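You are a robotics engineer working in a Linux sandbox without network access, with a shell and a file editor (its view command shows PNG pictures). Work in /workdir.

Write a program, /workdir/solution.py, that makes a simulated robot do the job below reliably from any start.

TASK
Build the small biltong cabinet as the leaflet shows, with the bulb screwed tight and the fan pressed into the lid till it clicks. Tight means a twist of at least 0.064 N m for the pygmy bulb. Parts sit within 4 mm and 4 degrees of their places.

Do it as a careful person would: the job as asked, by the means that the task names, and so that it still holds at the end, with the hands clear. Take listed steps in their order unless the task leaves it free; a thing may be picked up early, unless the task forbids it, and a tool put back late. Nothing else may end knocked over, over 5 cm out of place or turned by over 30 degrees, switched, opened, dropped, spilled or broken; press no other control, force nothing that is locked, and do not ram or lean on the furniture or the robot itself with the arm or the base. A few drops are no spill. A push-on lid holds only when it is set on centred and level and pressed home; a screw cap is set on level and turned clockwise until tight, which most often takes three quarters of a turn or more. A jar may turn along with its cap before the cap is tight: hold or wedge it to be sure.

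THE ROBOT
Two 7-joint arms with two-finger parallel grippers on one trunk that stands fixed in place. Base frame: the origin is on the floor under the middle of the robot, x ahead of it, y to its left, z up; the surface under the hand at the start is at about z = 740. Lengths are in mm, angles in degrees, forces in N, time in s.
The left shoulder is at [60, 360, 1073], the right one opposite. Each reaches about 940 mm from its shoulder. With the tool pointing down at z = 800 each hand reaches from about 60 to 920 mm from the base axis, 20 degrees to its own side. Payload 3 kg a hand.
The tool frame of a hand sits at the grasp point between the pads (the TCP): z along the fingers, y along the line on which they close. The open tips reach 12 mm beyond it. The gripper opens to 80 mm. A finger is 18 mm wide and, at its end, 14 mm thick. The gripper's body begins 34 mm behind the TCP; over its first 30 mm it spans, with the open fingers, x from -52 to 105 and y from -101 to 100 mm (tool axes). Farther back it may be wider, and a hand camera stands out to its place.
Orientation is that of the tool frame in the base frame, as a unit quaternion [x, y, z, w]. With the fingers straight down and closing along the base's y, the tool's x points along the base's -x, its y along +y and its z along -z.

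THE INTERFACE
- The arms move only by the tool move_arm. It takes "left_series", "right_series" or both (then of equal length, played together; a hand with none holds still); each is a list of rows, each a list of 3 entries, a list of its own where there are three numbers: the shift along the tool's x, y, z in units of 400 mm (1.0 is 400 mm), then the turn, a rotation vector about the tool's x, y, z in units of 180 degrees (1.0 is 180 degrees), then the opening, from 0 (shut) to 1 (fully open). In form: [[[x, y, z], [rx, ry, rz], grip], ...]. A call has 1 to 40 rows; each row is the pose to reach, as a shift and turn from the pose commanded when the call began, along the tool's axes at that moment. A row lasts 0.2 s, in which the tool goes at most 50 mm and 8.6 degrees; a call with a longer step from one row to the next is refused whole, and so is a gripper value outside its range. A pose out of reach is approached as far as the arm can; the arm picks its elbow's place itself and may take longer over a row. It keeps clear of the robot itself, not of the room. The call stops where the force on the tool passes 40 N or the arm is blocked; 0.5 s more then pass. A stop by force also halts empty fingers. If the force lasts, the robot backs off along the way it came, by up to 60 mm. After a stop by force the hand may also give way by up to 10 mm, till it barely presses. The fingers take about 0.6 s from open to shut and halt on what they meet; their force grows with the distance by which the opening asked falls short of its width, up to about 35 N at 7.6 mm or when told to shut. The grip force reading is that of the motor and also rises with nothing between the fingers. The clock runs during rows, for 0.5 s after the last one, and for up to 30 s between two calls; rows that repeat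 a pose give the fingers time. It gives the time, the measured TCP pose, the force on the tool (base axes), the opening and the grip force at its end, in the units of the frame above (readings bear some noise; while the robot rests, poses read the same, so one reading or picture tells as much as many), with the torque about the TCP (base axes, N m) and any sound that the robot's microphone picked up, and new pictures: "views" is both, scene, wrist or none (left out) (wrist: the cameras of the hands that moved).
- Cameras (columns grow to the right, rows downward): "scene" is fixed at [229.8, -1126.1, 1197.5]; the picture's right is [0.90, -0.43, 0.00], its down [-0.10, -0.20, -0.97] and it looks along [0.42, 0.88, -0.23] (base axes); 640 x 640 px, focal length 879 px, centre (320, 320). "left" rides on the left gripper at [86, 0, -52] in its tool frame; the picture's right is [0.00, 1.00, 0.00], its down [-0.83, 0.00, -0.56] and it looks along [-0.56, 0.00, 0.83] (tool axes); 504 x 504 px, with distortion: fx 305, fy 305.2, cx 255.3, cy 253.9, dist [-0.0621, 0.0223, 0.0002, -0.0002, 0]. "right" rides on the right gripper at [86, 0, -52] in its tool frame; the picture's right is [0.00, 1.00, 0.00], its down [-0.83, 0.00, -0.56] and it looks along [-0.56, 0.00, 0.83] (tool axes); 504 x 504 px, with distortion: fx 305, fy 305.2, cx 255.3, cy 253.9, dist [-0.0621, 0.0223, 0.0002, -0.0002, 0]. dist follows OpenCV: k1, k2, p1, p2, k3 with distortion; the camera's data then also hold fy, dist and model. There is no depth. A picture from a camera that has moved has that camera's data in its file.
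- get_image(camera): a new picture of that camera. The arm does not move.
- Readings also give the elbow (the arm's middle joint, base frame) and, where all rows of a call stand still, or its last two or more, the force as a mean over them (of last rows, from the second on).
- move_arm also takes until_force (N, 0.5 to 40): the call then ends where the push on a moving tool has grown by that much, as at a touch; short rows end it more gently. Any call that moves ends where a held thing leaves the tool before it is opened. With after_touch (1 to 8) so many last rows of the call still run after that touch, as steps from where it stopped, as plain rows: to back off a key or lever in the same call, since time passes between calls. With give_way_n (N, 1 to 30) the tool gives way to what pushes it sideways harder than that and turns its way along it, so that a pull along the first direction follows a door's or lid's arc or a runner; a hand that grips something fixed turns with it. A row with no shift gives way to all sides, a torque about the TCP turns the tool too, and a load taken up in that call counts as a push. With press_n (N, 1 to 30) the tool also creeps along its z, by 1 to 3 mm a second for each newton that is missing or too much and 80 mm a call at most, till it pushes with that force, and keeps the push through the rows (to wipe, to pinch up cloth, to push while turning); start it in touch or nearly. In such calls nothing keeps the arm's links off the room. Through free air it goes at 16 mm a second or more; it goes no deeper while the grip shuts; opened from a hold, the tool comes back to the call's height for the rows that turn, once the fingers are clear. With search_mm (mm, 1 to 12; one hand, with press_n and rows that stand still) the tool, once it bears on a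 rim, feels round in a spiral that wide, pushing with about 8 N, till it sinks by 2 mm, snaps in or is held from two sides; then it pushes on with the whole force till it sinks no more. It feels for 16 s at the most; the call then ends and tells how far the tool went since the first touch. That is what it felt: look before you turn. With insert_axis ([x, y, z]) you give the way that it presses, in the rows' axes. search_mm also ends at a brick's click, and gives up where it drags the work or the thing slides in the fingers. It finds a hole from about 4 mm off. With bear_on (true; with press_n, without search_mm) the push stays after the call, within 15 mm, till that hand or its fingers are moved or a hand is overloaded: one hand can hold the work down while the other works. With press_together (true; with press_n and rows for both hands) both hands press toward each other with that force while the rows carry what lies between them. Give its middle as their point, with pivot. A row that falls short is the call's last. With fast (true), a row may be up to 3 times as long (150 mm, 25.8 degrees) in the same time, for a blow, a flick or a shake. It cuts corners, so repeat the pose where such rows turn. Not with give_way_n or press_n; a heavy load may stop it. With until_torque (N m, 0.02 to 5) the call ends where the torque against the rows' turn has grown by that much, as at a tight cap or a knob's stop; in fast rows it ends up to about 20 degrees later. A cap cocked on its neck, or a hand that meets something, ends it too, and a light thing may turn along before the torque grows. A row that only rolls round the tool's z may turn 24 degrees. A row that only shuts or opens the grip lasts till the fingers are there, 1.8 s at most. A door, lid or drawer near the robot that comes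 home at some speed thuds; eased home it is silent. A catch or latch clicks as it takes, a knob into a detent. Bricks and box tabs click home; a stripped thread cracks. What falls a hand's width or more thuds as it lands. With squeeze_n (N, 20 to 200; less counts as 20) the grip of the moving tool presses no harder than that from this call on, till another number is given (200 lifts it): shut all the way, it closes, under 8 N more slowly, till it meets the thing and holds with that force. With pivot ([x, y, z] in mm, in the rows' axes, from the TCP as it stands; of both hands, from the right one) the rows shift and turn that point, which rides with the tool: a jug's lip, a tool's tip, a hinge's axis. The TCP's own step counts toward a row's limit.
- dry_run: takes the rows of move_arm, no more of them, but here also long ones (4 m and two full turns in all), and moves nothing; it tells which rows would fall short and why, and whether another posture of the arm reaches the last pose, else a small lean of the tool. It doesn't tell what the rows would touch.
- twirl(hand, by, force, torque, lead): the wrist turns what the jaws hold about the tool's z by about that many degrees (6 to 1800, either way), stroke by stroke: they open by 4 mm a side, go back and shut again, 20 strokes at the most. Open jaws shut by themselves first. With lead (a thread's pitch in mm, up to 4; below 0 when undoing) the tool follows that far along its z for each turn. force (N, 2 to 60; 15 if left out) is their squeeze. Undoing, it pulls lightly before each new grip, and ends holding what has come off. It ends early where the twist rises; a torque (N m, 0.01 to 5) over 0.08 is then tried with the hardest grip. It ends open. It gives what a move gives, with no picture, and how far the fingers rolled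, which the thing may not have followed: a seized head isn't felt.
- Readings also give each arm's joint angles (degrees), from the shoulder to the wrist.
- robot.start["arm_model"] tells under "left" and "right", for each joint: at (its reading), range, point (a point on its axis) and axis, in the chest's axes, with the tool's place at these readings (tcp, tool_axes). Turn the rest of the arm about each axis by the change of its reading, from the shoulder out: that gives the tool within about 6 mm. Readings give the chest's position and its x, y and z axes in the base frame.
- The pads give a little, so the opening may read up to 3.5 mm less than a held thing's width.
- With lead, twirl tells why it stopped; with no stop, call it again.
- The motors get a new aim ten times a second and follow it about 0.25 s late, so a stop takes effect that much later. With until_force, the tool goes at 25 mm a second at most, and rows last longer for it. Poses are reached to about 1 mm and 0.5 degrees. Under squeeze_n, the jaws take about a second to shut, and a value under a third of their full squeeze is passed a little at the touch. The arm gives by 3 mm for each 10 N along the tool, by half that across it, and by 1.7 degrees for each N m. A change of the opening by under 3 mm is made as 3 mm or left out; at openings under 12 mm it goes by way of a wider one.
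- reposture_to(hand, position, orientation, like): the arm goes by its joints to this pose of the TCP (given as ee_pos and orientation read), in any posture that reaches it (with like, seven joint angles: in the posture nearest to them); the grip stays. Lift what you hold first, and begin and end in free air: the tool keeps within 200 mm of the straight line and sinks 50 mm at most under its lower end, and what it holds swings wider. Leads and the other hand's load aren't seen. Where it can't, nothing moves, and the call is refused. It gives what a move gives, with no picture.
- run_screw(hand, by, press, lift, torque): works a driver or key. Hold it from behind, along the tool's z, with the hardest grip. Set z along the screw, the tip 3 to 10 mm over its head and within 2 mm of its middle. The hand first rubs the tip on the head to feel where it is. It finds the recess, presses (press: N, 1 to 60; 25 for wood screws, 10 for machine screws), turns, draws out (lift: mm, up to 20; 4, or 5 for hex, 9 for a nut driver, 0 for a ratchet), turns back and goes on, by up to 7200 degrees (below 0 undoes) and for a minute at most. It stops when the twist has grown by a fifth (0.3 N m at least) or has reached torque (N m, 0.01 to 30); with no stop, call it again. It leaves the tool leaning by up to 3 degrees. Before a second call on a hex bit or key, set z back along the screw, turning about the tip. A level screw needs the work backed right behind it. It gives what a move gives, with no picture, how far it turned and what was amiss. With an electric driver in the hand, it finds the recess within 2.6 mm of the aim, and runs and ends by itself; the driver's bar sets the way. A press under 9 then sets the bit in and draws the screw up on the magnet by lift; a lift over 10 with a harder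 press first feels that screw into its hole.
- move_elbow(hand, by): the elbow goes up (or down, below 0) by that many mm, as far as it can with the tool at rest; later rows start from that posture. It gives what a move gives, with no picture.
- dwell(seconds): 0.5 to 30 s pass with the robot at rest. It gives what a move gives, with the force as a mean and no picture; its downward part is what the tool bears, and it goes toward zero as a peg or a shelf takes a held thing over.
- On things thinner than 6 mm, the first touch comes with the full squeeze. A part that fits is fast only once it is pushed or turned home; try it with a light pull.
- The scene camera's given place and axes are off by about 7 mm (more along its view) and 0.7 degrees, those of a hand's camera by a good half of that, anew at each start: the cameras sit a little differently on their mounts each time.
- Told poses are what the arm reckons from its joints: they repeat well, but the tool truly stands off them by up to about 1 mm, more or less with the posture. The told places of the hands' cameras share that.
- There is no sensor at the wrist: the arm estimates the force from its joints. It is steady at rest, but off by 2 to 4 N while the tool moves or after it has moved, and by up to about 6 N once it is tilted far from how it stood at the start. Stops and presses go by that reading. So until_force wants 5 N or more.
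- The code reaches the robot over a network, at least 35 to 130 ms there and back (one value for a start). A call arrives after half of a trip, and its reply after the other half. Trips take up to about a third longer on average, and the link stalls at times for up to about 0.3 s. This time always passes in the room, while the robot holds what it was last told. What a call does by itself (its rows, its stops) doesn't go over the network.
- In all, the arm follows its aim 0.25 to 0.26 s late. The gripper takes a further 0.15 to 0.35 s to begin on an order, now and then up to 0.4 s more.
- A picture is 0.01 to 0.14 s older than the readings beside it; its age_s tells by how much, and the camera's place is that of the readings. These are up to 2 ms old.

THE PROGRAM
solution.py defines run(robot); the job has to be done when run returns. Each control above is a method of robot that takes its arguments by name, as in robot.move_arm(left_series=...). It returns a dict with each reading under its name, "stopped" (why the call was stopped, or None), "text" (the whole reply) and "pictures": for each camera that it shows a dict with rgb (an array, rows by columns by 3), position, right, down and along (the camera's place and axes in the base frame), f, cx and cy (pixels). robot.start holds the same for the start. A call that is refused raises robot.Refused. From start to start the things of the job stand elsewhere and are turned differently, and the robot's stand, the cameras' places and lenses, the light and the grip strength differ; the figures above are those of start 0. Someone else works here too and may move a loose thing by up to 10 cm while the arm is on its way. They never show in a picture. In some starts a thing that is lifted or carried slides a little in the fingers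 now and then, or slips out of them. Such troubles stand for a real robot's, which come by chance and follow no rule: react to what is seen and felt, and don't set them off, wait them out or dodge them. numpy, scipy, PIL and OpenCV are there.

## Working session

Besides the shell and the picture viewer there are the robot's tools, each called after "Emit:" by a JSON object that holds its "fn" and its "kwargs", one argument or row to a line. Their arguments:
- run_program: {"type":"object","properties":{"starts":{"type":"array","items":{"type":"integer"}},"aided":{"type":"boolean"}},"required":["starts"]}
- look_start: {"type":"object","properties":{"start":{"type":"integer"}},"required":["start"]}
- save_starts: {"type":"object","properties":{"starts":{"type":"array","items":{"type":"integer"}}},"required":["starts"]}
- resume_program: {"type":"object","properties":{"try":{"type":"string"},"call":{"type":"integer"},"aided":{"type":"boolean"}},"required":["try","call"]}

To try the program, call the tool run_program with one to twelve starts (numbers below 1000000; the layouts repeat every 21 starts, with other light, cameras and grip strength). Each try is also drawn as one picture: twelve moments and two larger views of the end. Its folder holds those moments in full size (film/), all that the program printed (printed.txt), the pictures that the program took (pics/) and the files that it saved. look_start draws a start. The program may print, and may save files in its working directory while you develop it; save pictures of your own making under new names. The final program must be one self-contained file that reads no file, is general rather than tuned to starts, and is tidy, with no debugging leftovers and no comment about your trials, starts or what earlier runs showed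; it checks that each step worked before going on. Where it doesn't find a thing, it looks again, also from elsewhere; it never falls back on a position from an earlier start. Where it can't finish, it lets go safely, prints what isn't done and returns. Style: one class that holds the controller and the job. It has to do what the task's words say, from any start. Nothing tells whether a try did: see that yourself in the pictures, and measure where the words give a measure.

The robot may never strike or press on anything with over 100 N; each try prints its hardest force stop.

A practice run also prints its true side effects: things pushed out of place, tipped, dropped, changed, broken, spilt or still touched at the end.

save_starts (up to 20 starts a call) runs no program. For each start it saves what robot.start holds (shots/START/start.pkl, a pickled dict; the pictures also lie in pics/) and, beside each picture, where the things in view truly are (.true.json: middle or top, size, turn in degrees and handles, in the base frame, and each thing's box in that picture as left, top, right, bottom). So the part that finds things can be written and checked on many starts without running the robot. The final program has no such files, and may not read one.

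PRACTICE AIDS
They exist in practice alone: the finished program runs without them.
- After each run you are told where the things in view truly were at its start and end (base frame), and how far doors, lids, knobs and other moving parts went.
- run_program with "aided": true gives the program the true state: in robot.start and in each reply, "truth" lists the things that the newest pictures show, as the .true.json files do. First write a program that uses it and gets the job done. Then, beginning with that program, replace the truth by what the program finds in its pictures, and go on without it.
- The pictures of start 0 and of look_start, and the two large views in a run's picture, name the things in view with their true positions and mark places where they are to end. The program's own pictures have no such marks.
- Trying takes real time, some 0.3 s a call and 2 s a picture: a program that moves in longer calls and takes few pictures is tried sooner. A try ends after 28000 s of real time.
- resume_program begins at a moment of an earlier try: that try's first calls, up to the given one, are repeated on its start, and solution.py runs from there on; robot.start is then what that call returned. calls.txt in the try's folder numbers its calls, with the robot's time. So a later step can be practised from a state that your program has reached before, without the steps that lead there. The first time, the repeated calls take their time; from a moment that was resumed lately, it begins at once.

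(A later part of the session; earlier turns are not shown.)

```bash
cd /workdir && cat src/4_motion.py
```

```text
    # ------------------------------------------------------------------ moving

    def read(self, reply):
        for hand in SHOULDER:
            turn = Rotation.from_quat(reply[hand + "_orientation"]).as_rotvec(degrees=True)
            self.tool[hand] = self.frame(reply[hand + "_ee_pos"], turn)
            self.width[hand], self.joints[hand] = reply[hand + "_gripper_width"], reply[hand + "_joint angles"]
        self.sounds += str(reply.get("heard", ""))
        return reply

    def call(self, control, **arguments):
        """One call to the robot. A load that has left the fingers ends the step."""
        try:
            reply = self.read(getattr(self.robot, control)(**arguments))
        except self.robot.Refused as refusal:
            raise RuntimeError(f"a move was refused: {refusal}") from refusal
        load = self.load
        if load and ("left the tool" in str(reply["stopped"]) or self.width[load.hand] < 0.6 * load.part.jaws[0]):
            self.lost[load.part.name], self.load = self.load_pose(), None
            self.set_jaws(load.hand, load.part.jaws[1])
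            raise RuntimeError(f"the {load.part.name} slipped out of the fingers")
        return reply

    def attitude(self, heading, pitch=0, roll=0):
        """Fingers down with the camera looking along the heading, then leant about the tool's y and x."""
        return (self.frame(turn=(0, 0, heading)) @ FINGERS_DOWN
                @ self.frame(turn=(0, -pitch, 0)) @ self.frame(turn=(roll, 0, 0)))

    @staticmethod
    def bearing(hand, pose):
        x, y, _ = pose[:3, 3] - SHOULDER[hand]
        return np.degrees(np.arctan2(y, x))

    def lean_of(self, pose):
        """The turn about the base's x and y that takes fingers pointing down to those of a tool pose."""
        return self.unit(np.array([pose[1, 2], -pose[0, 2]])) * np.degrees(np.arccos(min(1, -pose[2, 2])))

    def split(self, hand, pose):
        """A tool pose as position, lean and heading; the heading is counted from the middle of the wrist's range."""
        lean, middle = self.lean_of(pose), self.bearing(hand, pose) + ROLL_MIDDLE[hand]
        heading = middle + self.wrapped(self.yaw_of(self.frame(turn=(*-lean, 0)) @ pose @ FINGERS_DOWN) - middle)
        return np.r_[pose[:3, 3], lean, heading]

    def path(self, hand, goal, step, eased=False):
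        """Poses from here to the goal, turning the way round that the wrist allows."""
        start = self.split(hand, self.tool[hand])
        change = self.split(hand, goal) - start
        count = int(max(norm(change[:3]) / step, (norm(change[3:5]) + abs(change[5])) / 8)) + 1
        strides = np.r_[1 / 3, 2 / 3, np.ones(max(count - 2, 0)), 2 / 3, 1 / 3] if eased else np.ones(count)
        states = start + np.outer(np.cumsum(strides) / strides.sum(), change)
        return [self.frame(state[:3], (*state[3:5], 0)) @ self.attitude(state[5]) for state in states]

    def rows(self, hand, poses):
        shifts, grip = inv(self.tool[hand]) @ np.array(poses), self.opening[hand] / 80
        return {hand + "_series": [[(shift[:3, 3] / 400).tolist(), (self.turn_of(shift) / 180).tolist(), grip]
                                   for shift in shifts]}

    def play(self, hand, poses, **options):
        return self.call("move_arm", **self.rows(hand, poses), **options)

    def move(self, hand, goal, step, **options):
        """Go straight to the goal, in as many calls as it takes. Tells whether the arm was stopped."""
        for _ in range(8):
            poses = self.path(hand, goal, step, eased=not options)
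            turning = norm(self.split(hand, goal)[3:] - self.split(hand, self.tool[hand])[3:]) > 140
            batch = poses[:18 if turning else 40]
            stopped = bool(self.play(hand, batch, **options)["stopped"])
            if stopped or len(batch) == len(poses):
                break
        return stopped

    def go(self, hand, goal, step=PACE):
        """A move through free air, seen through to its end. A load is carried gently."""
        step = min(step, CARRYING_PACE) if self.holds(hand) else step
        for _ in range(3):
            miss = inv(self.tool[hand]) @ goal
            if norm(miss[:3, 3]) < 2.5 and norm(self.turn_of(miss)) < 1.2:
                return
            if self.move(hand, goal, step):
                raise RuntimeError("the hand met something on its way")
        if norm(self.tool[hand][:3, 3] - goal[:3, 3]) > 10:
            raise RuntimeError("the hand doesn't get there")

    def set_jaws(self, hand, opening, **options):
        self.opening[hand] = opening
        self.play(hand, [self.tool[hand]] * 3, **options)

    def overreach(self, hand, pose):
        """How far a tool pose lies beyond the arm's reach; below zero within it."""
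        wrist = self.apply(pose, (0, 0, -207)) - SHOULDER[hand]
        along = wrist @ pose[:3, 2]
        return np.hypot(along, norm(wrist - along * pose[:3, 2]) - 88) - REACH

    def wrist(self, hand, pose):
        """The wrist's frame at a tool pose: level, with x pointing away from the shoulder."""
        flange = pose @ self.frame((0, 0, -207))
        outward, lean = self.frame(turn=(0, 0, self.bearing(hand, flange))), self.frame(turn=(*self.lean_of(pose), 0))
        return self.frame(flange[:3, 3] - 88 * (lean @ outward)[:3, 0]) @ outward

    def backbend(self, hand, pose):
        """How far the hand is bent outwards from the line of the forearm, which it can be by little."""
        wrist = self.wrist(hand, pose)
        back, _, up = self.apply(inv(wrist), SHOULDER[hand])
        span, pointing = np.hypot(back, up), wrist[:3, :3].T @ pose[:3, 2]
        elbow = np.arccos(np.clip((FOREARM ** 2 + span ** 2 - UPPER_ARM ** 2) / (2 * FOREARM * span), -1, 1))
        return np.degrees(np.arctan2(up, -back) + elbow + np.arcsin(pointing[0])) - 78

    def in_reach(self, hand, pose):
        """The pose, drawn towards the shoulder as far as the arm needs."""
        inward = self.frame(2 * self.unit((SHOULDER[hand] - pose[:3, 3]) * (1, 1, 0)))
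        for _ in range(200):
            if self.overreach(hand, pose) > 0:
                pose = inward @ pose
        return pose

    def strain(self, hand, pose, heading):
        """How awkward a tool pose is for the arm, given the best heading; infinite if it is out of range."""
        state, beyond = self.split(hand, pose), self.overreach(hand, pose)
        roll = state[5] - self.bearing(hand, pose)
        if beyond > 4 or abs(roll - ROLL_MIDDLE[hand]) > 150:
            return np.inf
        cramp = np.clip(self.backbend(hand, pose), 0, 30)
        return 0.1 * abs(self.wrapped(roll - heading)) + 0.5 * norm(state[3:5]) + max(0, beyond + 14) + cramp

    def body_boxes(self, hand, pose):
        """The room that the gripper's body, its camera, the wrist and the forearm take, in the frame of the tool."""
        forearm = self.wrist(hand, pose) @ self.frame(turn=(0, 15, 0)) @ self.box((-200, -160, -60), (55, 85, 60))
        return [self.box((-52, -101, -280), (45, 101, -34)), self.box((45, -45, -280), (105, 45, -34)),
                self.box((-65, -65, -280), (65, 65, -100)), inv(pose) @ forearm]

    def finger_box(self, opening):
        return self.box((-10, -opening / 2 - 15, -34), (10, opening / 2 + 15, 12))

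    def obstacles(self, things):
        """Points that fill these things and line the table's edge."""
        edge = np.linspace((TABLE_EDGE, WORKSPACE[1][0], TABLE), (TABLE_EDGE, WORKSPACE[1][1], TABLE), 100)
        return np.concatenate([edge] + [self.apply(pose, thing.bulk) for thing, pose in things])

    def clearance(self, pose, boxes, points):
        """The least distance from boxes that ride with the tool to the points and to the table."""
        table, gaps = self.box((TABLE_EDGE, -2000, 0), (2000, 2000, TABLE)), []
        for box in pose @ np.array(boxes):
            corners = self.apply(box, CORNERS)
            near = ((points > corners.min(0) - 40) & (points < corners.max(0) + 40)).all(1)
            gaps += [self.outside(table, corners).min(), self.outside(box, points[near]).min(initial=40)]
        return min(gaps)

    def room(self, hand, pose, points, *boxes):
        """The clearance of a hand's body at a pose, and of further boxes that ride with it."""
        return self.clearance(pose, self.body_boxes(hand, pose) + list(boxes), points)

    def cross(self, hand, goal, floor):
        """Go to over the goal in level stretches, no higher over the floor than the things on the way demand."""
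        tip, sag = (self.load.held @ self.load.part.box, 12) if self.holds(hand) else (self.finger_box(80), 0)
        points = self.obstacles(self.things() + self.racks)
        poses = [self.raised(pose, -pose[2, 3]) for pose in [self.tool[hand], *self.path(hand, goal, 20)]]
        needs = np.full(len(poses), float(floor))
        for k, pose in enumerate(poses):
            while self.room(hand, self.raised(pose, needs[k] - sag), points, tip) < 20:
                needs[k] += 12
        needs = np.minimum(np.maximum.accumulate(needs), np.maximum.accumulate(needs[::-1])[::-1])
        levels = np.maximum(needs[:-1], needs[1:])
        for level, stretch in groupby(range(len(levels)), levels.__getitem__):
            stretch = list(stretch)
            for pose in (poses[stretch[0]], poses[stretch[-1] + 1]):
                self.go(hand, self.in_reach(hand, self.raised(pose, level)))

    def holds(self, hand):
        return bool(self.load) and self.load.hand == hand

    def unwind(self, hand):
        """Rise, and take the first posture again if the arm has wound its upper joints against each other."""
        if np.abs(self.joints[hand][0:3:2]).max() > WOUND and not self.holds(hand):
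            state = self.split(hand, self.tool[hand])
            aloft = self.frame((*state[:2], PARKED[hand][2] + 30)) @ self.attitude(state[5])
            self.move(hand, self.in_reach(hand, aloft), 30)
            self.call("reposture_to", hand=hand, position=list(PARKED[hand]), like=list(self.first_posture[hand]),
                      orientation=Rotation.from_matrix(FINGERS_DOWN[:3, :3]).as_quat().tolist())

    def fly(self, hand, goal):
        """Carry a load low, and an empty hand high. A steep lean is taken up and given up aloft, on the spot."""
        if norm(self.lean_of(self.tool[hand])) < 55:
            self.unwind(hand)
        states = np.array([self.split(hand, pose) for pose in (self.tool[hand], goal)])
        floor = states[:, 2].min() if self.holds(hand) else max(TRAVEL_HEIGHT, *states[:, 2])
        for x, y, _, *lean, heading in states:
            if norm(lean) > 55 and norm((states[1] - states[0])[3:5]) > 30:
                floor = TRAVEL_HEIGHT
                self.cross(hand, self.frame((x, y, floor)) @ self.attitude(heading), floor)
        self.cross(hand, goal, floor)
        self.go(hand, self.in_reach(hand, goal))

    def park(self, hand):
        if norm(self.tool[hand][:3, 3] - PARKED[hand]) > 20:
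            self.fly(hand, self.frame(PARKED[hand]) @ self.attitude(0))

    def travel(self, hand, goal):
        self.park("left" if hand == "right" else "right")
        self.fly(hand, goal)

    def aimed(self, hand, target, distance, attitude):
        """The tool pose from which the camera looks at the target."""
        ahead = self.apply(attitude @ self.mounts[hand][0], (0, 0, distance))
        return self.in_reach(hand, self.frame(target - ahead) @ attitude)

    def view_from(self, hand, target, distance, turn):
        """A picture of the target from one side, and from further off where the hand has no room."""
        attitude = self.attitude(self.bearing(hand, self.frame(target)) + turn)
        points = self.obstacles(self.things())
        while self.room(hand, self.aimed(hand, target, distance, attitude), points, self.finger_box(80)) < 30:
            distance += 15
        self.travel(hand, self.aimed(hand, target, distance, attitude))
        return self.look(hand)

    def can_follow(self, hand, poses):
        """Whether the arm, as it reckons itself, gets through these poses from where it is."""
        return "every row is in reach" in self.robot.dry_run(**self.rows(hand, poses))["text"]
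```

```bash
cd /workdir && sed -n 1,400p src/5_job.py
```

```text
    # ------------------------------------------------------------------ finding the parts

    def missing(self, part):
        """How many of a kind are neither built in nor known to lie somewhere."""
        needed = sum(name == part.name for name, _, _ in STEPS) or 1
        return needed - sum(other is part for other, _ in self.loose + self.built)

    def scan(self, views, parts):
        """Note the missing parts that the pictures show where nothing else is known to be, the surest first."""
        hits = [(quality - part.sure, view, part, pose) for view in views for part in parts if self.missing(part)
                for pose, quality in self.search(view, part, TABLE + part.rest, self.missing(part))]
        for margin, view, part, pose in sorted(hits, key=lambda hit: -hit[0]):
            if margin > -0.15 and self.missing(part) and self.is_vacant(part, pose):
                pose, quality = self.fit_resting(view, part, pose, 12, 2)
                if quality * self.prominence(view, part, pose) > part.sure and self.is_vacant(part, pose):
                    self.loose.append((part, pose))

    def is_vacant(self, part, pose, touching=False):
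        """Whether a part at a pose keeps clear of all known things, or at least does no more than touch them."""
        shrink, margin, share = (0.4, -1, 0.3) if touching else (0, 6, 0.1)
        bulk = self.apply(pose, part.bulk + shrink * (part.box[:3, 3] - part.bulk))
        inside = [self.outside(at @ other.box, bulk) < max(margin, 7 - min(other.size[:2]))
                  for other, at in self.things()]
        return np.mean(inside + [bulk[:, 2] < TABLE - 10], axis=1).max() < share

    def sweep(self, stations):
        views = []
        for hand, position, heading, pitch in stations:
            self.travel(hand, self.frame(position) @ self.attitude(heading, pitch))
            views.append(self.look(hand))
        return views

    def survey(self):
        """Sweep over the table, from other sides each time, till no part is missing."""
        parts = [self.parts[name] for name in HANDLING]
        for stations in SWEEPS:
            if any(self.missing(part) for part in parts):
                self.scan(self.sweep(stations), parts)
        self.racks = [(part.rack, pose) for part, pose in self.loose if part.rack]

    def views_round(self, target, distance):
        hand = "left" if target[1] > 60 else "right"
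        self.opening[hand] = 80
        return [self.view_from(hand, target, distance, turn) for turn in (-70, 0, 70)]

    def lookouts(self, part):
        """Pictures in which to search for a stray part, and the height at which: about where it was last, on top of the
        cabinet, and all over the table."""
        last = self.lost.get(part.name)
        places = [] if last is None else [((*self.centre(part, last)[:2], TABLE + 30), TABLE)]
        if not self.missing_in_cabinet("post"):
            top = self.apply(self.cabinet, (0, 0, self.parts["frame"].top))
            overhead = self.cabinet @ self.box((-80, -105, 150), (80, 105, 500))
            above = last is not None and self.outside(overhead, last[:3, 3]) < 0
            places.insert(0 if above else 1, (top, top[2]))
        for target, floor in places:
            yield self.views_round(target, 340 if floor == TABLE else 260), floor
        for stations in SWEEPS:
            yield self.sweep(stations), TABLE

    def recover(self, part):
        """Find a part that has gone astray, however it lies. A doubtful find counts only once there is no clear one."""
        clear = min(part.sure + 0.06, 0.58)
        finds = [(clear - 0.03, None)]
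        for guess in self.sightings(part):
            finds.append(self.confirm(part, guess))
            if finds[-1][0] > clear:
                break
        pose = max(finds, key=lambda find: find[0])[1]
        if pose is None:
            raise LookupError(f"no {part.name} is to be seen")
        self.loose.append((part, self.settled(part, pose)))
        self.lost.pop(part.name, None)

    def sightings(self, part):
        """Poses at which a stray part may be, the likeliest few from each lookout."""
        last, tried = self.lost.get(part.name), []
        for views, floor in self.lookouts(part):
            for view in views:
                view.mask = self.unexplained(view)
            standing = [pose for view in views for pose, _ in self.search(view, part, floor + part.rest)[:1]]
            hits = [self.fit_free(views, part, pose) for pose in standing + [last] * (last is not None)]
            hits = sorted(hits + self.search_fallen(views, part, floor), key=lambda hit: -hit[1])
            finds = (pose for pose, quality in hits if quality > 0.25 and self.is_new_find(part, pose, tried))
            for guess in islice(finds, 3):
                tried.append(guess)
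                yield guess

    def is_new_find(self, part, pose, tried):
        middle = self.centre(part, pose)
        return (middle[0] < WORKSPACE[0][1] + 20 and self.is_vacant(part, pose, touching=True)
                and all(norm(middle - self.centre(part, other)) > 8 for other in tried))

    def confirm(self, part, guess):
        """Look closely at what may be the part, this or another way round: how well it is borne out, and its pose."""
        views = self.views_round(self.centre(part, guess), 160 + part.radii.max())
        lookalikes = {"clear panel": [(0, 90, 0)] * 2, "post": [(0, 0, 45)]}.get(part.name, [])
        turns = [(0, 0, 0), (0, 180, 0)] * 2 + lookalikes
        fits = [self.fit_free(views, part, guess @ self.turned(part, turn)) for turn in turns]
        pose, quality = max(fits, key=lambda fit: fit[1] + 0.02 * fit[0][2, 2])
        return quality * self.is_vacant(part, pose, touching=True), pose

    def settled(self, part, pose):
        """A measured pose, made true in its rack, or level and set on the table, where it is nearly so."""
        for home in (home for rack, home in self.racks if rack is part.rack):
            home = home @ self.frame(self.apply(inv(home), self.centre(part, pose)) * (part.size[0] > 50, 0, 0))
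            if self.outside(home @ part.box, self.apply(pose, part.bulk)).max() < 12:
                return home
        if part.name == "shield" and 0.9 < pose[2, 2] < 0.98:  # only on its roof does it stand so aslant
            pose = pose @ self.turned(part, (180, 0, 0))
        poses = [pose @ end for end in part.ends]
        if part.name == "rod" or not part.symmetry:
            poses = [pose @ self.frame(turn=np.eye(3)[0 if part.symmetry else 2] * turn) for turn in range(360)]
        pose = max(poses, key=lambda pose: pose[2, 2] + pose[2, 1] * (not part.symmetry))
        axis = np.abs(pose[2, :3]).argmax()
        tilt = np.degrees(np.cross(np.eye(3)[axis] * np.sign(pose[2, axis]), pose[2, :3]))
        if norm(tilt) < 4:
            pose = pose @ self.turned(part, -tilt)
        gap = self.apply(pose, part.bulk)[:, 2].min() - TABLE
        return self.raised(pose, -gap * (gap < 3.5))

    def landmark(self):
        """What shows best of the cabinet as far as it is built, and its place in it."""
        places = {part.name: place for part, place in self.built}
        if "lid" in places:
            return self.parts["lid"], places["lid"]
        return self.parts["base" if self.missing_in_cabinet("post") else "frame"], np.eye(4)

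    def missing_in_cabinet(self, name):
        return sum(step[0] == name for step in STEPS) - sum(part.name == name for part, _ in self.built)

    def see_cabinet(self, view):
        """Measure anew where the cabinet stands. Tells whether the picture shows it about where it was."""
        part, place = self.landmark()
        pose, quality = self.fit_resting(view, part, self.cabinet @ place, 7, 3)
        if quality > 0.8 * part.sure:
            self.cabinet = pose @ inv(place)
        return quality > 0.8 * part.sure

    def find_cabinet(self, hand):
        """Look at the cabinet from above, from several sides if need be, and search for it if it was moved."""
        part, place = self.landmark()
        for turn in (0, 50, -50):
            view = self.view_from(hand, self.apply(self.cabinet @ place, (0, 0, part.top)), 250, turn)
            if self.see_cabinet(view):
                return
            built, self.built = self.built, []
            hits = self.search(view, part, (self.cabinet @ place)[2, 3])
            self.built = built
            for pose, quality in hits[:1]:
                if quality > part.sure:
                    self.cabinet = self.nearest_turn(part, pose, self.cabinet @ place) @ inv(place)
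                    return
        raise RuntimeError("the cabinet is not to be seen")

    def nearest_turn(self, part, pose, wanted):
        """Of the poses that look the same, the one that is turned most like the wanted one."""
        turn = self.yaw_of(inv(pose) @ wanted)
        return pose @ self.frame(turn=(0, 0, turn - self.wrapped(turn, part.symmetry or 1e-3)))

    def calibrate(self, hand):
        """Find how a camera truly sits on its mount, from views of the base and of the hand's own pads."""
        base, views = self.parts["base"], []
        self.opening[hand] = 80
        self.find_cabinet(hand)
        for distance, heading, pitch, roll in CALIBRATION_VIEWS:
            attitude = self.attitude(self.bearing(hand, self.cabinet) + heading, pitch, roll)
            pose = self.aimed(hand, self.apply(self.cabinet, (0, 0, base.top)), distance, attitude)
            if self.room(hand, pose, self.obstacles(self.things())) > 30:
                self.go(hand, pose)
                views.append(self.look(hand))
        spread = np.array([10, 10, 2, 0, 0, 3, 8, 8, 8, 1.5, 1.5, 1.5])
        shape = self.moved(self.cabinet, base.shape)
        sights = [(view, shape, self.screens(view, base, self.cabinet), True) for view in views]
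        x = self.refine(sights, self.cabinet, spread, (8, 5, 3, 2), np.zeros(12))
        sights += [(view, self.moved(view.tool, self.pad_borders(hand)), [], False) for view in views[:4]]
        x = self.refine(sights, self.cabinet, spread, (6, 4, 3, 2, 1.5), x)
        pose, rough = self.cabinet @ self.frame(x[:3], x[3:6]), self.mount_error[hand]
        self.mount_error[hand] = rough @ self.frame(x[6:9], x[9:])
        if min(self.quality([view], base, pose) for view in views) < PLAUSIBLE:
            self.mount_error[hand] = rough
            raise RuntimeError("the pictures of the base disagree")
        self.cabinet = pose

    # ------------------------------------------------------------------ picking up and letting go

    def grips(self, part, stray):
        """How a part may be gripped: the spot, the hand as it comes and once the part has yielded, the jaws, a cost."""
        (offset, height, _), (axis, most), (width, opening, _) = part.grip, part.lean, part.jaws
        for lean in np.linspace(-most, most, 2 * (most // 3) + 1):
            pitch, roll = lean * axis, lean * (1 - axis)
            coming = self.attitude(0, pitch, roll)
            yield (-offset, 0, height), coming, self.attitude(0, pitch), opening, 2 * abs(roll), False
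        twists = np.unique(np.outer((-1, 0, 1), part.yielding), axis=0)
        spots = part.spare_spots if stray else []
        for spot, pitch, twist, skew in product(spots, range(-150, 151, 10), twists, (0, -SKEW, SKEW)):
            coming = self.frame(turn=twist) @ self.attitude(0, pitch) @ self.frame(turn=(0, 0, skew))
            cost = 0.6 * abs(pitch + 10) + 0.2 * norm(np.subtract(spot, part.spare_spots[0])) + norm(twist) + abs(skew)
            opening = min(80, width + 9 + 0.25 * norm(twist) + 0.55 * abs(skew))
            yield spot, coming, self.attitude(0, pitch), opening, 20 + cost, True

    def grasps(self, part, pose):
        """The ways to take a part that are within an arm's range, each with its cost."""
        rounds = [self.frame(turn=(0, 0, heading)) for heading in range(0, 360, part.grip[2])]
        floor = pose[2, 3] + part.top + 4 if part.name in BOSSES else TABLE + 0.5
        for spot, coming, shut, opening, cost, spare in self.grips(part, not self.is_laid_out(part, pose)):
            fingers = self.apply(self.finger_box(opening), CORNERS)
            for end, pivot in product(part.ends, rounds @ self.frame(spot)):
                tool = pose @ end @ pivot @ coming
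                if tool[2, 2] > (-0.4 if spare else 0.1):
                    continue
                depth = floor - self.apply(tool, fingers)[:, 2].min()
                back = max(4 * spare, depth / -tool[2, 2] if tool[2, 2] < -0.4 else 0)
                if back > 9.5:
                    continue
                back = self.frame((0, 0, -back))
                for hand in SHOULDER:
                    foreign = 8 * part.hands.index(hand) if hand in part.hands else 15 if spare else 150
                    strain = self.strain(hand, tool @ back, part.heading)
                    if strain < np.inf:
                        yield SimpleNamespace(part=part, hand=hand, tool=end @ pivot @ coming @ back, opening=opening,
                                              held=inv(pivot @ shut @ back), pivot=inv(shut @ back), spare=spare,
                                              cost=cost + foreign + strain)

    def choose_grasp(self, part, pose):
        """The easiest way to take a part that keeps clear of the other things; None if there is none."""
        others, racks, own = (self.obstacles(things) for things in (self.things(), self.racks, [(part, pose)]))
        best = SimpleNamespace(cost=1e3)
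        for way in sorted(self.grasps(part, pose), key=lambda way: way.cost):
            tool, fingers = pose @ way.tool, self.finger_box(way.opening)
            if way.cost > best.cost:
                break
            gap = self.outside(tool @ fingers, others).min() + 1
            for points, allowance in ((own, 4), (others, -3)):
                gap = min(gap, self.room(way.hand, tool, points) + allowance) if gap > 0 else gap
            if gap > 0:
                in_rack = max(0, -self.room(way.hand, tool, racks, fingers))
                way.cost += 2 * max(0, 15 - gap) + 60 * (gap < 4) + 8 * in_rack
                if way.cost < best.cost and (self.is_laid_out(part, pose) or self.gets_to(way.hand, tool)):
                    best = way
        return best if best.cost < 1e3 else None

    def gets_to(self, hand, tool):
        """Whether the arm can come down from aloft to a leaning tool pose."""
        state = self.split(hand, tool)
        if norm(state[3:5]) < 25:
            return True
        aloft = self.in_reach(hand, self.frame((*state[:2], TRAVEL_HEIGHT)) @ self.attitude(state[5]))
        return self.can_follow(hand, self.path(hand, aloft, 100)[::-4][::-1] + [tool @ self.frame((0, 0, -45)), tool])

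    def standoff(self, part):
        """How far from its grasp the hand stands to see a part whole."""
        return max(part.top - part.grip[1], 0) + 55 + 0.5 * norm(part.size[:2])

    def next_loose(self, part):
        """The pose of the loose part of a kind to take next: a stray one first, and else the nearest."""
        if part.name in self.lost or not any(other is part for other, _ in self.loose):
            self.recover(part)
        ranks = {k: (self.is_laid_out(part, pose), norm(pose[:3, 3] - SHOULDER[part.hands[0]]))
                 for k, (other, pose) in enumerate(self.loose) if other is part}
        return self.loose.pop(min(ranks, key=ranks.get))[1]

    def is_laid_out(self, part, pose):
        return self.is_upright(pose) and abs(pose[2, 3] - TABLE - part.rest) < 4

    def see_loose(self, view, part, pose):
        """Measure a loose part closely. From afar, a post's turn can hardly be told; nor edge on, a panel's end."""
        turns = (0, 12, -12, 24, -24, 36, -36) if part.name == "post" else [0]
        shift = (2.5 if "panel" in part.name else 15, 15)
        fits = [self.fit_resting(view, part, pose @ self.frame(turn=(0, 0, turn)), shift, 7) for turn in turns]
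        return max(fits, key=lambda fit: fit[1])

    def fetch(self, part):
        """Get a part into a hand the way it is fitted, standing it up or drawing it out first if it has fallen."""
        missed = np.zeros(3)
        for _ in range(14):
            pose = self.lost[part.name] = self.next_loose(part)
            way, middle = self.choose_grasp(part, pose), self.centre(part, pose)
            wedged = norm(middle - missed) < 5 and not self.is_laid_out(part, pose)
            if (wedged or not way) and self.slide_out(part, pose):
                missed = np.zeros(3)
            elif not way:
                raise LookupError(f"the {part.name} can't be reached")
            elif not self.pick(way, pose):
                missed = middle
            elif way.spare:
                self.free_hands()
            else:
                return
        raise LookupError(f"the {part.name} can't be taken")

    def pick(self, way, pose):
        """Pick up a part, looking before the hand goes down and again before it shuts. Tells whether it is held."""
        hand, part, stands = way.hand, way.part, self.is_upright(pose)
        (width, _, squeeze), self.opening[hand] = part.jaws, way.opening
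        back = way.tool @ self.frame((0, 0, -self.standoff(part) if stands else -45))
        self.travel(hand, pose @ back)
        if stands:
            view, expected = self.look(hand), pose
            pose, quality = self.see_loose(view, part, expected)
            if quality < 0.7 * part.sure:
                return self.look_again(view, part)
            self.racks = [(rack, pose if home is expected else home) for rack, home in self.racks]
            if norm(self.turn_of(inv(expected) @ pose)) > 8:
                self.loose.append((part, pose))
                del self.lost[part.name]
                return False
            self.go(hand, self.in_reach(hand, pose @ back))
        if self.close_in(way, pose):
            self.set_jaws(hand, 0, squeeze_n=squeeze)
            if abs(self.width[hand] - width) < 3:
                self.load, way.true_grip, way.origin = way, way.held, pose if stands and not way.spare else None
                if not self.move(hand, self.raised(self.tool[hand], 40), CARRYING_PACE):
                    del self.lost[part.name]
                    return True
                self.load = None
            self.set_jaws(hand, way.opening)
        self.go(hand, self.in_reach(hand, pose @ back), 20)
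        return False

    def look_again(self, view, part):
        """A part that is not where it was may stand elsewhere in the same picture."""
        known = len(self.loose)
        self.scan([view] * (part.rest == 0), [part])
        if len(self.loose) > known:
            del self.lost[part.name]
        return False

    def way_out(self, part, pose):
        """The level shift that brings a part furthest into the open and within reach; lengthwise if it could roll."""
        bulk, boxes = self.apply(pose, part.bulk), [at @ thing.box for thing, at in self.things() + self.racks]
        axis = pose[:2, 0 if part.name == "rod" else 2]
        rolls = (part.name == "rod" or not part.symmetry) and norm(axis) > 0.5
        merits = [(-np.inf, np.zeros(3))]
        for angle in np.arctan2(*axis[::-1]) + np.radians((-8, 0, 8, 172, 180, 188) if rolls else range(0, 360, 30)):
            shifts = np.outer(range(0, 91, 10), (np.cos(angle), np.sin(angle), 0))
            gaps = [min(moved[:, 0].min() - TABLE_EDGE, *(self.outside(box, moved).min() for box in boxes))
                    for moved in bulk + shifts[:, None]]
            for shift, gap in takewhile(lambda step: step[1] > min(gaps[0], 0) - 3, zip(shifts[1:], gaps[1:])):
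                above = self.frame(bulk.mean(0) + shift) @ FINGERS_DOWN
                beyond = min(self.overreach(hand, above) for hand in SHOULDER)
                merits.append((min(gap, 35) - max(0, beyond + 15) - 0.05 * norm(shift), shift))
        return max(merits, key=lambda merit: merit[0])[1]

    def drag_plan(self, part, pose):
        """The moves by which to draw a part out, and the spots where the fingertips may press on it, the best first.

        A shield that stands slides if it is drawn by the far side of its roof, and else tips over towards the hand.
        A panel goes to the clearing, and once it lies flat there, on to the table's edge."""
        middle = self.centre(part, pose)
        if "panel" not in part.name or abs(pose[2, 1]) < 0.5:
            way = self.way_out(part, pose)
            if part.name == "shield" and self.is_upright(pose):
                return [self.frame(0.75 * way)], middle + np.outer((-12, -6, 0, 8, 15, 22), self.unit(way))
            return [self.frame(way)], middle + np.outer((0, -0.6, 0.6), pose[:3, :3] @ max(part.box[:3, :3], key=norm))
        way = np.r_[CLEARING - middle[:2], 0]
        if middle[2] > TABLE + 5 or norm(way) > 95:
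            spots = self.apply(pose, list(product((0, -30, 30), [0], (84, 50, 118, 20, 148))))
            return [self.frame(way * min(1, 160 / norm(way)))], spots
        turn = self.wrapped(OVERHANG[1] - np.degrees(np.arctan2(pose[1, 2], pose[0, 2])), 360 / len(part.ends))
        stops = (CLEARING, 0), (CLEARING, turn), (OVERHANG[0], turn)
        return [self.frame((*place, middle[2]), (0, 0, turn)) @ self.frame(-middle) for place, turn in stops], [middle]

    def presses(self, part, spot):
        """Tool poses and openings that put fingertips on a spot. One finger of the open hand reaches furthest."""
        over, opening = self.frame(spot), 44 * ("panel" in part.name)
        for heading in range(0, 360, 10):
            for pitch in (0, -20, 20, 40):
                yield over @ self.attitude(heading, pitch) @ self.frame((0, 0, -12)), opening
            for roll in (-38, -30, 30, 38) if part.name == "shield" and spot[2] > TABLE + 65 else ():
                yield over @ self.attitude(heading, 0, roll) @ self.frame((0, np.copysign(40, roll), -12)), 80

    def slide_out(self, part, pose):
        """Draw a part that can't be gripped along under the fingertips. Tells whether the hand has room for that."""
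        moves, spots = self.drag_plan(part, pose)
        bulk, options = self.apply(pose, part.bulk), []
        for spot, hand in product(spots, SHOULDER):
            top = bulk[norm((bulk - spot)[:, :2], axis=1) < 10, 2].max(initial=spot[2])
            for tool, opening in self.presses(part, (*spot[:2], top)):
                tools = [tool] + [move @ tool for move in moves]
                aslant = abs(tool[:3, 1] @ pose[:3, 1]) * ("panel" in part.name)
                aside = norm(spot - spots[0]) * (10 if self.is_upright(pose) else 0.3)
                cost = sum(self.strain(hand, tool, 0) for tool in tools) + aside + 150 * aslant
                if cost < np.inf:
                    options.append((cost, hand, tools, opening))
        points = self.obstacles(self.things())
        for _, hand, tools, opening in sorted(options, key=lambda option: option[0]):
            if min(self.room(hand, tool, points) for tool in tools) > 8:
                self.opening[hand] = opening
                self.drag(hand, part, pose, tools)
                return True
        return False

    def drag(self, hand, part, pose, tools):
        """Press on a part at the first tool pose, or hook into it, and draw it along level through the others."""
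        self.travel(hand, self.raised(tools[0], 25))
        touched = self.move(hand, self.raised(tools[0], -25), 2, until_force=6)
        push = dict(press_n=10 if "panel" in part.name else 6) if touched else dict(until_force=8)
        start, flat = self.tool[hand], self.centre(part, pose)[2] < TABLE + 5
        for tool in tools[1:]:
```

```bash
cd /workdir && sed -n 401,830p src/5_job.py
```

```text
            if self.move(hand, self.raised(tool, self.tool[hand][2, 3] - tool[2, 3]), 10 if flat else 2.5, **push):
                break
        if touched:
            self.lost[part.name] = self.tool[hand] @ inv(start) @ pose
        self.go(hand, self.raised(self.tool[hand], 40), 15)

    def close_in(self, way, pose):
        """Bring the open fingers round a part. Tells whether they got there and it still stands between them."""
        hand, part, grasp = way.hand, way.part, pose @ way.tool
        self.move(hand, grasp @ self.frame((0, 0, -max(part.top - part.grip[1], 0) - 22)), 5, until_force=8)
        self.move(hand, grasp, 4, until_force=8)
        if norm(self.tool[hand][:3, 3] - grasp[:3, 3]) > 4:
            return False
        return part.rest > 0 or self.fit_resting(self.look(hand), part, pose, 4, 2)[1] > PLAUSIBLE

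    def see_load(self, view):
        """Measure how the load lies in the fingers. The further it seems to have moved, the clearer that must be."""
        load, part, fits = self.load, self.load.part, []
        for guess, leeway, doubt in self.panel_guesses(view) if "panel" in part.name else self.slide_guesses(view):
            spread = np.array(part.play) * (1, 1, leeway, 1, leeway, 1)
            pose, quality = self.fit([view], part, guess, spread, view.tool @ load.pivot)
            fits.append((quality - doubt, pose))
        quality, pose = max(fits, key=lambda fit: fit[0])
        if quality > PLAUSIBLE:
            load.held = inv(view.tool) @ pose
        return quality > PLAUSIBLE

    def slide_guesses(self, view):
        """Where the load may have slid to, how loosely that is known, and how much it is doubted."""
        part = self.load.part
        if part.name == "post":  # only the upper ends of its sides tell
            halfway = self.raised(view.tool @ self.load.true_grip, -15)
            brim = (view, *self.outline(view, self.moved(halfway, part.shape[part.shape[:, 2, 2] < -0.9]), []))
            slides = [self.frame((0, 0, shift)) for shift in np.arange(-19, 19, 0.5)]
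            support = self.support([brim] if len(brim[1]) else [], part, 2, np.array(slides))
            if support.max() > 0.5:
                return [(slides[support.argmax()] @ halfway, 1.5, 0)]
        return [(self.raised(self.load_pose(), -slide), leeway, doubt)
                for slide, leeway, doubt in ((0, 1, 0), (5, 2.5, 0.05), (12, 2.5, 0.06), (19, 3.5, 0.07))
                if slide < part.bulk[:, 2].max() - part.grip[1] + 15]

    def panel_guesses(self, view):
        """Where a held panel may have slid or swung to. Seen edge on, only the taper of its long edges tells."""
        part, pose, pivot = self.load.part, self.load_pose(), view.tool @ self.load.pivot
        sights = [(view, self.moved(pose, part.shape[np.abs(part.shape[:, 2, 1]) > 0.9]), view.gripper, True)]
        slid, swung = np.r_[0, 0.5, 25, 0.2, 0, 0.3, np.zeros(6)], np.r_[0, 0.5, 4, 0.2, 15, 0.3, np.zeros(6)]
        guesses = [(pose, 1, 0)]
        for spread, k, least, starts in ((slid, 2, 2, (0, -12, -24)), (swung, 4, SWUNG, (0, -8, 8))):
            for start in starts:
                x = self.refine(sights, pivot, spread, (5, 4, 3, 2, 2, 1.5, 1.5), start * np.eye(12)[k])
                if abs(x[k]) > least:
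                    guess = pivot @ self.frame((0, 0, x[2]), (0, x[4], 0)) @ inv(pivot) @ pose
                    guesses.append((guess, 1, 0.03 * (abs(x[2]) > SLID) + 0.03 * (abs(x[4]) > SWUNG)))
        return guesses

    def has_shifted(self):
        """Whether the load was seen to slide or turn in the fingers since it was gripped."""
        shift = inv(self.load.pivot) @ self.load.held @ inv(self.load.true_grip) @ self.load.pivot
        return abs(shift[2, 3]) > SLID or norm(self.turn_of(shift)) > SWUNG

    def load_pose(self):
        return self.tool[self.load.hand] @ self.load.held

    def height_over(self, seat):
        return self.load_pose()[2, 3] - seat[2, 3]

    def sink(self, seat, height, force, step=1.5):
        """Lower the load to a height over its seat. Tells whether it touched something on the way."""
        hand, drop = self.load.hand, self.height_over(seat) - height
        return drop > 0 and self.move(hand, self.raised(self.tool[hand], -drop), step, until_force=force)

    def let_go(self):
        """Open, draw the fingers off, and rise to where the camera sees the part. Till then it counts as astray."""
        hand, part, sideways = self.load.hand, self.load.part, self.load.spare
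        self.lost[part.name], self.load = self.load_pose(), None
        self.set_jaws(hand, part.jaws[1])
        if sideways:
            self.go(hand, self.tool[hand] @ self.frame((0, 0, -part.size[1] - 15)), 12)
        self.go(hand, self.raised(self.tool[hand], 35), 12)
        self.go(hand, self.in_reach(hand, self.raised(self.tool[hand], self.standoff(part) - 35)))
        del self.lost[part.name]

    def lower_to(self, place):
        """Carry the load to a place and lower it till it rests. Tells whether it got all the way down."""
        load = self.load
        self.travel(load.hand, self.raised(place, 40) @ inv(load.held))
        self.see_load(self.look(load.hand))
        self.go(load.hand, self.raised(place, 40) @ inv(load.held), 15)
        for force in (7, 12):
            self.sink(place, 12, force, 4) or self.sink(place, -10, force)
            if self.height_over(place) < 12:
                return True
        return False

    def put_down(self, spot):
        """Stand the load at a spot of the table. Tells its pose."""
        place = self.easiest_turn(self.frame((*spot, TABLE)))
        if not self.lower_to(place):
            raise RuntimeError(f"something is in the way of the {self.load.part.name}")
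        self.let_go()
        return place

    def free_hands(self):
        """Put a load down: back where it stood, in its rack or socket, or on free table and as upright as may be."""
        if not self.load:
            return
        part, origin = self.load.part, self.load.origin
        homes = [pose for rack, pose in self.racks
                 if rack is part.rack and part.name != "post" and self.is_vacant(part, pose)]
        if part.name == "bulb":
            homes = [self.raised(self.cabinet, STEPS[0][1][2] + part.stop)]
        homes = homes if origin is None else [origin]
        place = self.easiest([turned for home in homes for turned in self.turns(home)])
        for tilt in part.tilts:
            place = self.easiest(*self.free_places(tilt)) if place is None else place
        if place is None:
            raise RuntimeError(f"there is no room for the {part.name}")
        stands = self.lower_to(place) and place[2, 2] > 0.99
        self.let_go()
        if stands:
            self.loose.append((part, place))
        else:
            self.lost[part.name] = place

    def free_places(self, tilt):
        """Poses of the load on free table, tilted so that the hand leans less, and what speaks against each."""
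        part, tool = self.load.part, inv(self.load.held)
        rests = [self.frame(turn=tool[:3, 1] * turn) for turn in (tilt, -tilt)]
        rest = min(rests, key=lambda rest: (rest @ tool)[2, 2])
        bulk = self.apply(rest, part.bulk)
        rest = self.frame((*-bulk.mean(0)[:2], TABLE - bulk[:, 2].min())) @ rest
        points = self.obstacles(self.things() + self.racks)
        places, costs = [], []
        for spot in np.mgrid[575:900:30, -240:660:30, :1].reshape(3, -1).T:
            gap = norm((points - spot)[:, :2], axis=1).min() - np.ptp(bulk[:, :2], axis=0).max() / 2
            far = self.overreach(part.hands[0], self.frame(spot + (0, 0, TABLE + part.grip[1])) @ FINGERS_DOWN) > -15
            for yaw in range(0, 360, 20) if gap > 12 else ():
                places.append(self.frame(spot, (0, 0, yaw)) @ rest)
                costs.append(0.03 * norm((spot - self.load_pose()[:3, 3])[:2]) + max(0, 50 - gap) + 60 * far)
        return places, costs

    def easiest(self, places, costs=0):
        """Of the places for the load, the one that suits the arm best; None if it has no room or reach at any."""
        load, points = self.load, self.obstacles(self.things() + self.racks)
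        tools = [place @ inv(load.held) for place in places]
        costs = np.add([self.strain(load.hand, tool, load.part.heading) for tool in tools], costs)
        roomy = (k for k in np.argsort(costs) if costs[k] < np.inf and self.room(load.hand, tools[k], points) > 4)
        return next((places[k] for k in islice(roomy, 80) if self.gets_to(load.hand, self.raised(tools[k], -20))), None)

    def turns(self, place):
        """The ways round in which the load fits a place."""
        return [place @ self.frame(turn=(0, 0, turn)) for turn in range(0, 360, self.load.part.symmetry or 10)]

    def easiest_turn(self, place):
        easiest = self.easiest(self.turns(place))
        if easiest is None:
            raise RuntimeError(f"the {self.load.part.name} can't be brought to its place as it is held")
        return easiest

    # ------------------------------------------------------------------ fitting a part

    def between_supports(self, view, part, seat):
        """A seat, corrected by where the two posts or panels that take the part's ends truly stand."""
        kind, support = ("end panel", "end panel") if part.name == "rod" else ("post", "post top")
        poses = [pose for other, pose in self.things() if other.name == kind]
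        poses = sorted(poses, key=lambda pose: norm(pose[:2, 3] - seat[:2, 3]))[:2]
        shifts = []
        for pose in poses:
            found, quality = self.fit([view], self.parts[support], pose, (2, 2, 0, 0, 0, 0))
            shifts.append((found - pose)[:3, 3] * (quality > 0.8 * self.parts[support].sure))
        span = poses[1][:3, 3] - poses[0][:3, 3]
        turn = np.degrees(np.cross(span, shifts[1] - shifts[0])[2] / (span @ span))
        return self.frame(np.mean(shifts, axis=0)) @ seat @ self.frame(turn=(0, 0, turn))

    def inspect(self, place):
        """Carry the load to where the camera sees both it and the cabinet; measure both, and tell the seat."""
        load = self.load
        outward, up = load.part.overlook
        for _ in range(3):
            aside = self.frame(outward * self.unit(place[:3, 3] * (1, 1, 0)) + (0, 0, up))
            self.travel(load.hand, self.cabinet @ aside @ place @ inv(load.held))
            view = self.look(load.hand)
            if not self.see_load(view) and load.part.name == "bulb":
                raise RuntimeError("the bulb is askew in the fingers")
            if load.part.name == "lid":
                return self.cabinet @ place
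            if self.see_cabinet(view):
                if load.part.name in ("end panel", "clear panel", "rod"):
                    return self.between_supports(view, load.part, self.cabinet @ place)
                return self.cabinet @ place
            self.find_cabinet(load.hand)
        raise RuntimeError("the cabinet is hidden")

    def line_up(self, seat):
        """Bring the load true over its seat. Each correction ends going down, as the insertion will."""
        hand, part = self.load.hand, self.load.part
        over = self.raised(seat, part.rim + HOVER)
        self.go(hand, self.raised(over, max(0, self.height_over(over))) @ inv(self.load.held))
        self.go(hand, self.raised(over, 3) @ inv(self.load.held), 20)
        ends = np.array([(-1, 0, 0), (1, 0, 0)]) * part.size[0] * (part.symmetry > 0)
        for attempt in range(6):
            pose = self.load_pose()
            turn = self.turn_of(over @ inv(pose))
            if attempt and np.abs(self.apply(over, ends) - self.apply(pose, ends))[:, :2].max() < part.tolerance:
                return
            turn *= np.abs(turn) > (0.35, 0.35, 0.1 if part.symmetry else 5)
            goal = self.frame(over[:3, 3], turn) @ self.frame(-pose[:3, 3]) @ self.tool[hand]
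            self.play(hand, [self.raised(goal, height) for height in (6, 10, 7, 4, 2, 0)])

    def engages(self, seat):
        """Lower the load past the rim of its seat. Tells whether it went in."""
        load, part, is_panel = self.load, self.load.part, "panel" in self.load.part.name
        depth = 9 if is_panel else max(6, 0.55 * (part.rim - part.stop))
        touched = self.sink(seat, part.rim - depth, 7)
        over = self.height_over(seat) - part.rim
        caught = over > 3.5 - depth
        if touched and caught:  # the touch tells better than the eye how low it hangs in the fingers
            load.held = inv(self.tool[load.hand]) @ self.raised(self.load_pose(), -over)
        if is_panel and not caught:  # caught by one corner, it gives way without a push
            before = load.held
            self.see_load(self.look(load.hand))
            caught = norm(self.turn_of(inv(before) @ load.held)) > SWUNG
            load.held = load.held if caught else before
        return not caught

    def slides_home(self, seat):
        """Lower an engaged load, with more force where it sticks. Tells whether it came to rest in its seat."""
        part = self.load.part
        for force in (8, 12, 18):
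            touched = self.sink(seat, part.stop + 12, force, 4) or self.sink(seat, part.stop - 15, force)
            if self.height_over(seat) < part.stop + 3.5:
                return touched
        return self.height_over(seat) < part.rim / 2

    def approach(self, seat):
        """Carry the load towards its seat by the way on which a fall would do the least harm."""
        load, route = self.load, []
        if "panel" in load.part.name and load.origin is not None:
            lengthwise = seat if load.part.name == "clear panel" else self.load_pose()  # so it can't roll off the edge
            route = zip(LANE, (self.load_pose(), lengthwise))
        elif load.part.name == "post" and self.missing_in_cabinet("post") == len(SOCKETS):
            route = [(BYPASS, seat)]
        elif load.part.name == "rod":  # crosswise, it bridges the cabinet
            crosswise = self.easiest_turn(self.raised(seat, 50) @ self.frame(turn=(0, 0, 90)))
            route = [(RAMP, crosswise), (self.cabinet[:2, 3], crosswise)]
        for spot, pose in route:
            goal = self.frame((*spot, TABLE), self.turn_of(pose)) @ inv(load.held)
            self.cross(load.hand, goal, self.tool[load.hand][2, 3])

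    def square_up(self):
        """Stand a panel on the table between loosened fingers and grip it anew: then it is level, at a known height."""
        load, hand, part = self.load, self.load.hand, self.load.part
        place = self.frame((*STAND, TABLE), (0, 0, self.yaw_of(self.load_pose())))
        self.lower_to(place)
        self.load = None
        self.set_jaws(hand, 12)
        self.move(hand, place @ inv(load.true_grip), 5)
        self.set_jaws(hand, 0)
        self.load, load.held = load, inv(self.tool[hand]) @ place
        self.go(hand, self.raised(self.tool[hand], 55))
        view = self.look(hand)
        pose, quality = self.fit([view], part, self.load_pose(), (12, 0.5, 1.5, 0.2, 0, 0.3))
        load.held = load.true_grip = inv(view.tool) @ pose if quality > PLAUSIBLE else load.held

    def set_in(self, place):
        """Set the load into its place, aiming anew and a little aside after each miss. Tells the seat."""
        hand, part, is_panel = self.load.hand, self.load.part, "panel" in self.load.part.name
        place = inv(self.cabinet) @ self.easiest_turn(self.cabinet @ place)
        self.approach(self.cabinet @ place)
        if is_panel:
            self.see_load(self.look(hand))
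        for attempt, aside in enumerate(ASIDES):
            in_doubt = attempt % 3 == 0 if attempt else self.load.origin is None
            if is_panel and (in_doubt or self.has_shifted()):
                self.square_up()
            seat = self.inspect(place)
            if is_panel and self.has_shifted():
                continue
            self.line_up(seat @ self.frame(1.5 * part.tolerance * np.array((*aside, 0))))
            if self.engages(seat) and self.slides_home(seat):
                return seat
            self.go(hand, self.raised(self.tool[hand], part.rim + 15 - self.height_over(seat)), 10)
        raise RuntimeError(f"the {part.name} doesn't go in")

    def screw_tight(self):
        """Turn the bulb in till a twist well over the one asked for no longer moves it."""
        load = self.load
        self.play(load.hand, [self.tool[load.hand]] * 3, press_n=6)
        self.load, tight = None, 0
        for _ in range(6):
            reply = self.call("twirl", hand=load.hand, by=90 if tight else 720, force=15, torque=0.15, lead=2.8)
            tight = tight + 1 if "rose to the torque" in reply["text"] else 0
            if tight == 2 or "on nothing" in reply["text"]:
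                break
        self.load = load
        return tight == 2

    def press_till_click(self, seat):
        for force in (14, 22, 30):
            if not self.clicked():
                self.sink(seat, -14, force)

    def clicked(self):
        return "snap" in self.sounds or "click" in self.sounds

    def press_from_above(self, hand, part, pose, force):
        """Push a part that stands in its place down with the shut fingertips."""
        self.set_jaws(hand, 0)
        heading = self.split(hand, self.tool[hand])[5]
        above = self.frame(self.apply(pose, (0, 0, part.top + 22))) @ self.attitude(heading)
        self.fly(hand, self.raised(above, 20))
        self.move(hand, self.raised(above, -32), 1.5, until_force=force)
        self.go(hand, self.in_reach(hand, self.raised(above, self.standoff(part) - 30)), 20)
        self.set_jaws(hand, part.jaws[1])

    def examine(self, hand, part, seat):
        """Look at a part that was let go, from more sides if it seems amiss: its pose, and how far off that is."""
        fits, place = [], inv(self.cabinet) @ seat
        for turn in (0, 60, -60):
            view = self.view_from(hand, self.apply(seat, (0, 0, part.top)), 250, turn) if turn else self.look(hand)
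            if turn and part.name != "lid" and self.see_cabinet(view):
                seat = self.cabinet @ place
            pose, quality = self.fit([view], part, seat, (3, 3, 10, 1, 1, 3))
            offset = norm(self.apply(pose, part.bulk) - self.apply(seat, part.bulk), axis=1).mean()
            if quality > max(PLAUSIBLE, 0.6 * part.sure):
                if offset < 4:
                    return pose, offset
                fits.append((quality, pose, offset))
        if not fits:
            self.lost[part.name] = seat
            raise RuntimeError(f"the {part.name} is not where it was put")
        return max(fits, key=lambda fit: fit[0])[1:]

    def install(self, part, place):
        """One of the leaflet's steps, checked by eye."""
        if part.name == "lid":
            self.find_cabinet(part.hands[0])
        self.fetch(part)
        hand, self.sounds = self.load.hand, ""
        seat = self.set_in(place)
        fast = True
        if part.name == "bulb":
            fast = self.screw_tight()
        if part.name == "fan":
            self.press_till_click(seat)
        self.let_go()
        if part.name == "fan":
            if not self.clicked():
                self.press_from_above(hand, part, seat, 30)
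            fast = self.clicked()
        pose, offset = self.examine(hand, part, seat)
        if offset > 4 and part.top > 100:
            self.press_from_above(hand, part, pose, 15)
            pose, offset = self.examine(hand, part, seat)
        if offset > 4 or not fast:
            self.loose.append((part, pose))
            raise RuntimeError(f"the {part.name} doesn't sit right")
        self.built.append((part, place))

    # ------------------------------------------------------------------ the job

    def clear_site(self, margin):
        """Put the fan aside if it lies within so much of the cabinet's site."""
        fan, site = self.parts["fan"], self.frame((*SITE, TABLE)) @ self.parts["base"].box
        if all(self.outside(site, pose[:3, 3]) < margin for part, pose in self.loose if part is fan):
            self.fetch(fan)
            self.loose.append((fan, self.put_down(SIDING)))

    def place_base(self):
        """Bring the base to the site, or back to it if someone has moved it."""
        base = self.parts["base"]
        if self.built:
            if norm(self.cabinet[:2, 3] - SITE) < 12 and abs(self.wrapped(self.yaw_of(self.cabinet), 180)) < 8:
                return
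            self.loose.append((self.built.pop()[0], self.cabinet))
        self.fetch(base)
        self.cabinet = self.nearest_turn(base, self.put_down(SITE), np.eye(4))
        self.built.append((base, np.eye(4)))

    def attempt(self, action, *arguments):
        """Carry out a step; after a setback, start it afresh."""
        for remaining in (4, 3, 2, 1, 0):
            try:
                self.free_hands()
                return action(*arguments)
            except RuntimeError as setback:
                print(f"Setback: {setback}.")
                if not remaining:
                    raise

    def withdraw(self):
        """Leave the hands empty and clear of the work, whatever has gone wrong."""
        for _ in range(3):
            try:
                self.free_hands()
                for hand in SHOULDER:
                    self.park(hand)
                return
            except RuntimeError as setback:
                print(f"Setback: {setback}.")
                if self.load:
                    self.move(self.load.hand, self.raised(self.tool[self.load.hand], -200), 4, until_force=7)
                    self.let_go()

    def build(self):
        try:
            self.survey()
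            self.attempt(self.clear_site, 40)
            self.attempt(self.place_base)
            for hand in SHOULDER:
                self.attempt(self.calibrate, hand)
                self.attempt(self.place_base)
            for name, position, turn in STEPS:
                if name == "shield":
                    self.attempt(self.clear_site, 150)  # the hand needs that much room from here on
                self.attempt(self.install, self.parts[name], self.frame(position, (0, 0, turn)))
            print("The cabinet is built.")
        except (RuntimeError, LookupError) as setback:
            left = (["base"] + [name for name, _, _ in STEPS])[len(self.built):]
            print(f"Stopped, as {setback}. Not done: {', '.join(left)}.")
        self.withdraw()


def run(robot):
    CabinetBuilder(robot).build()
```

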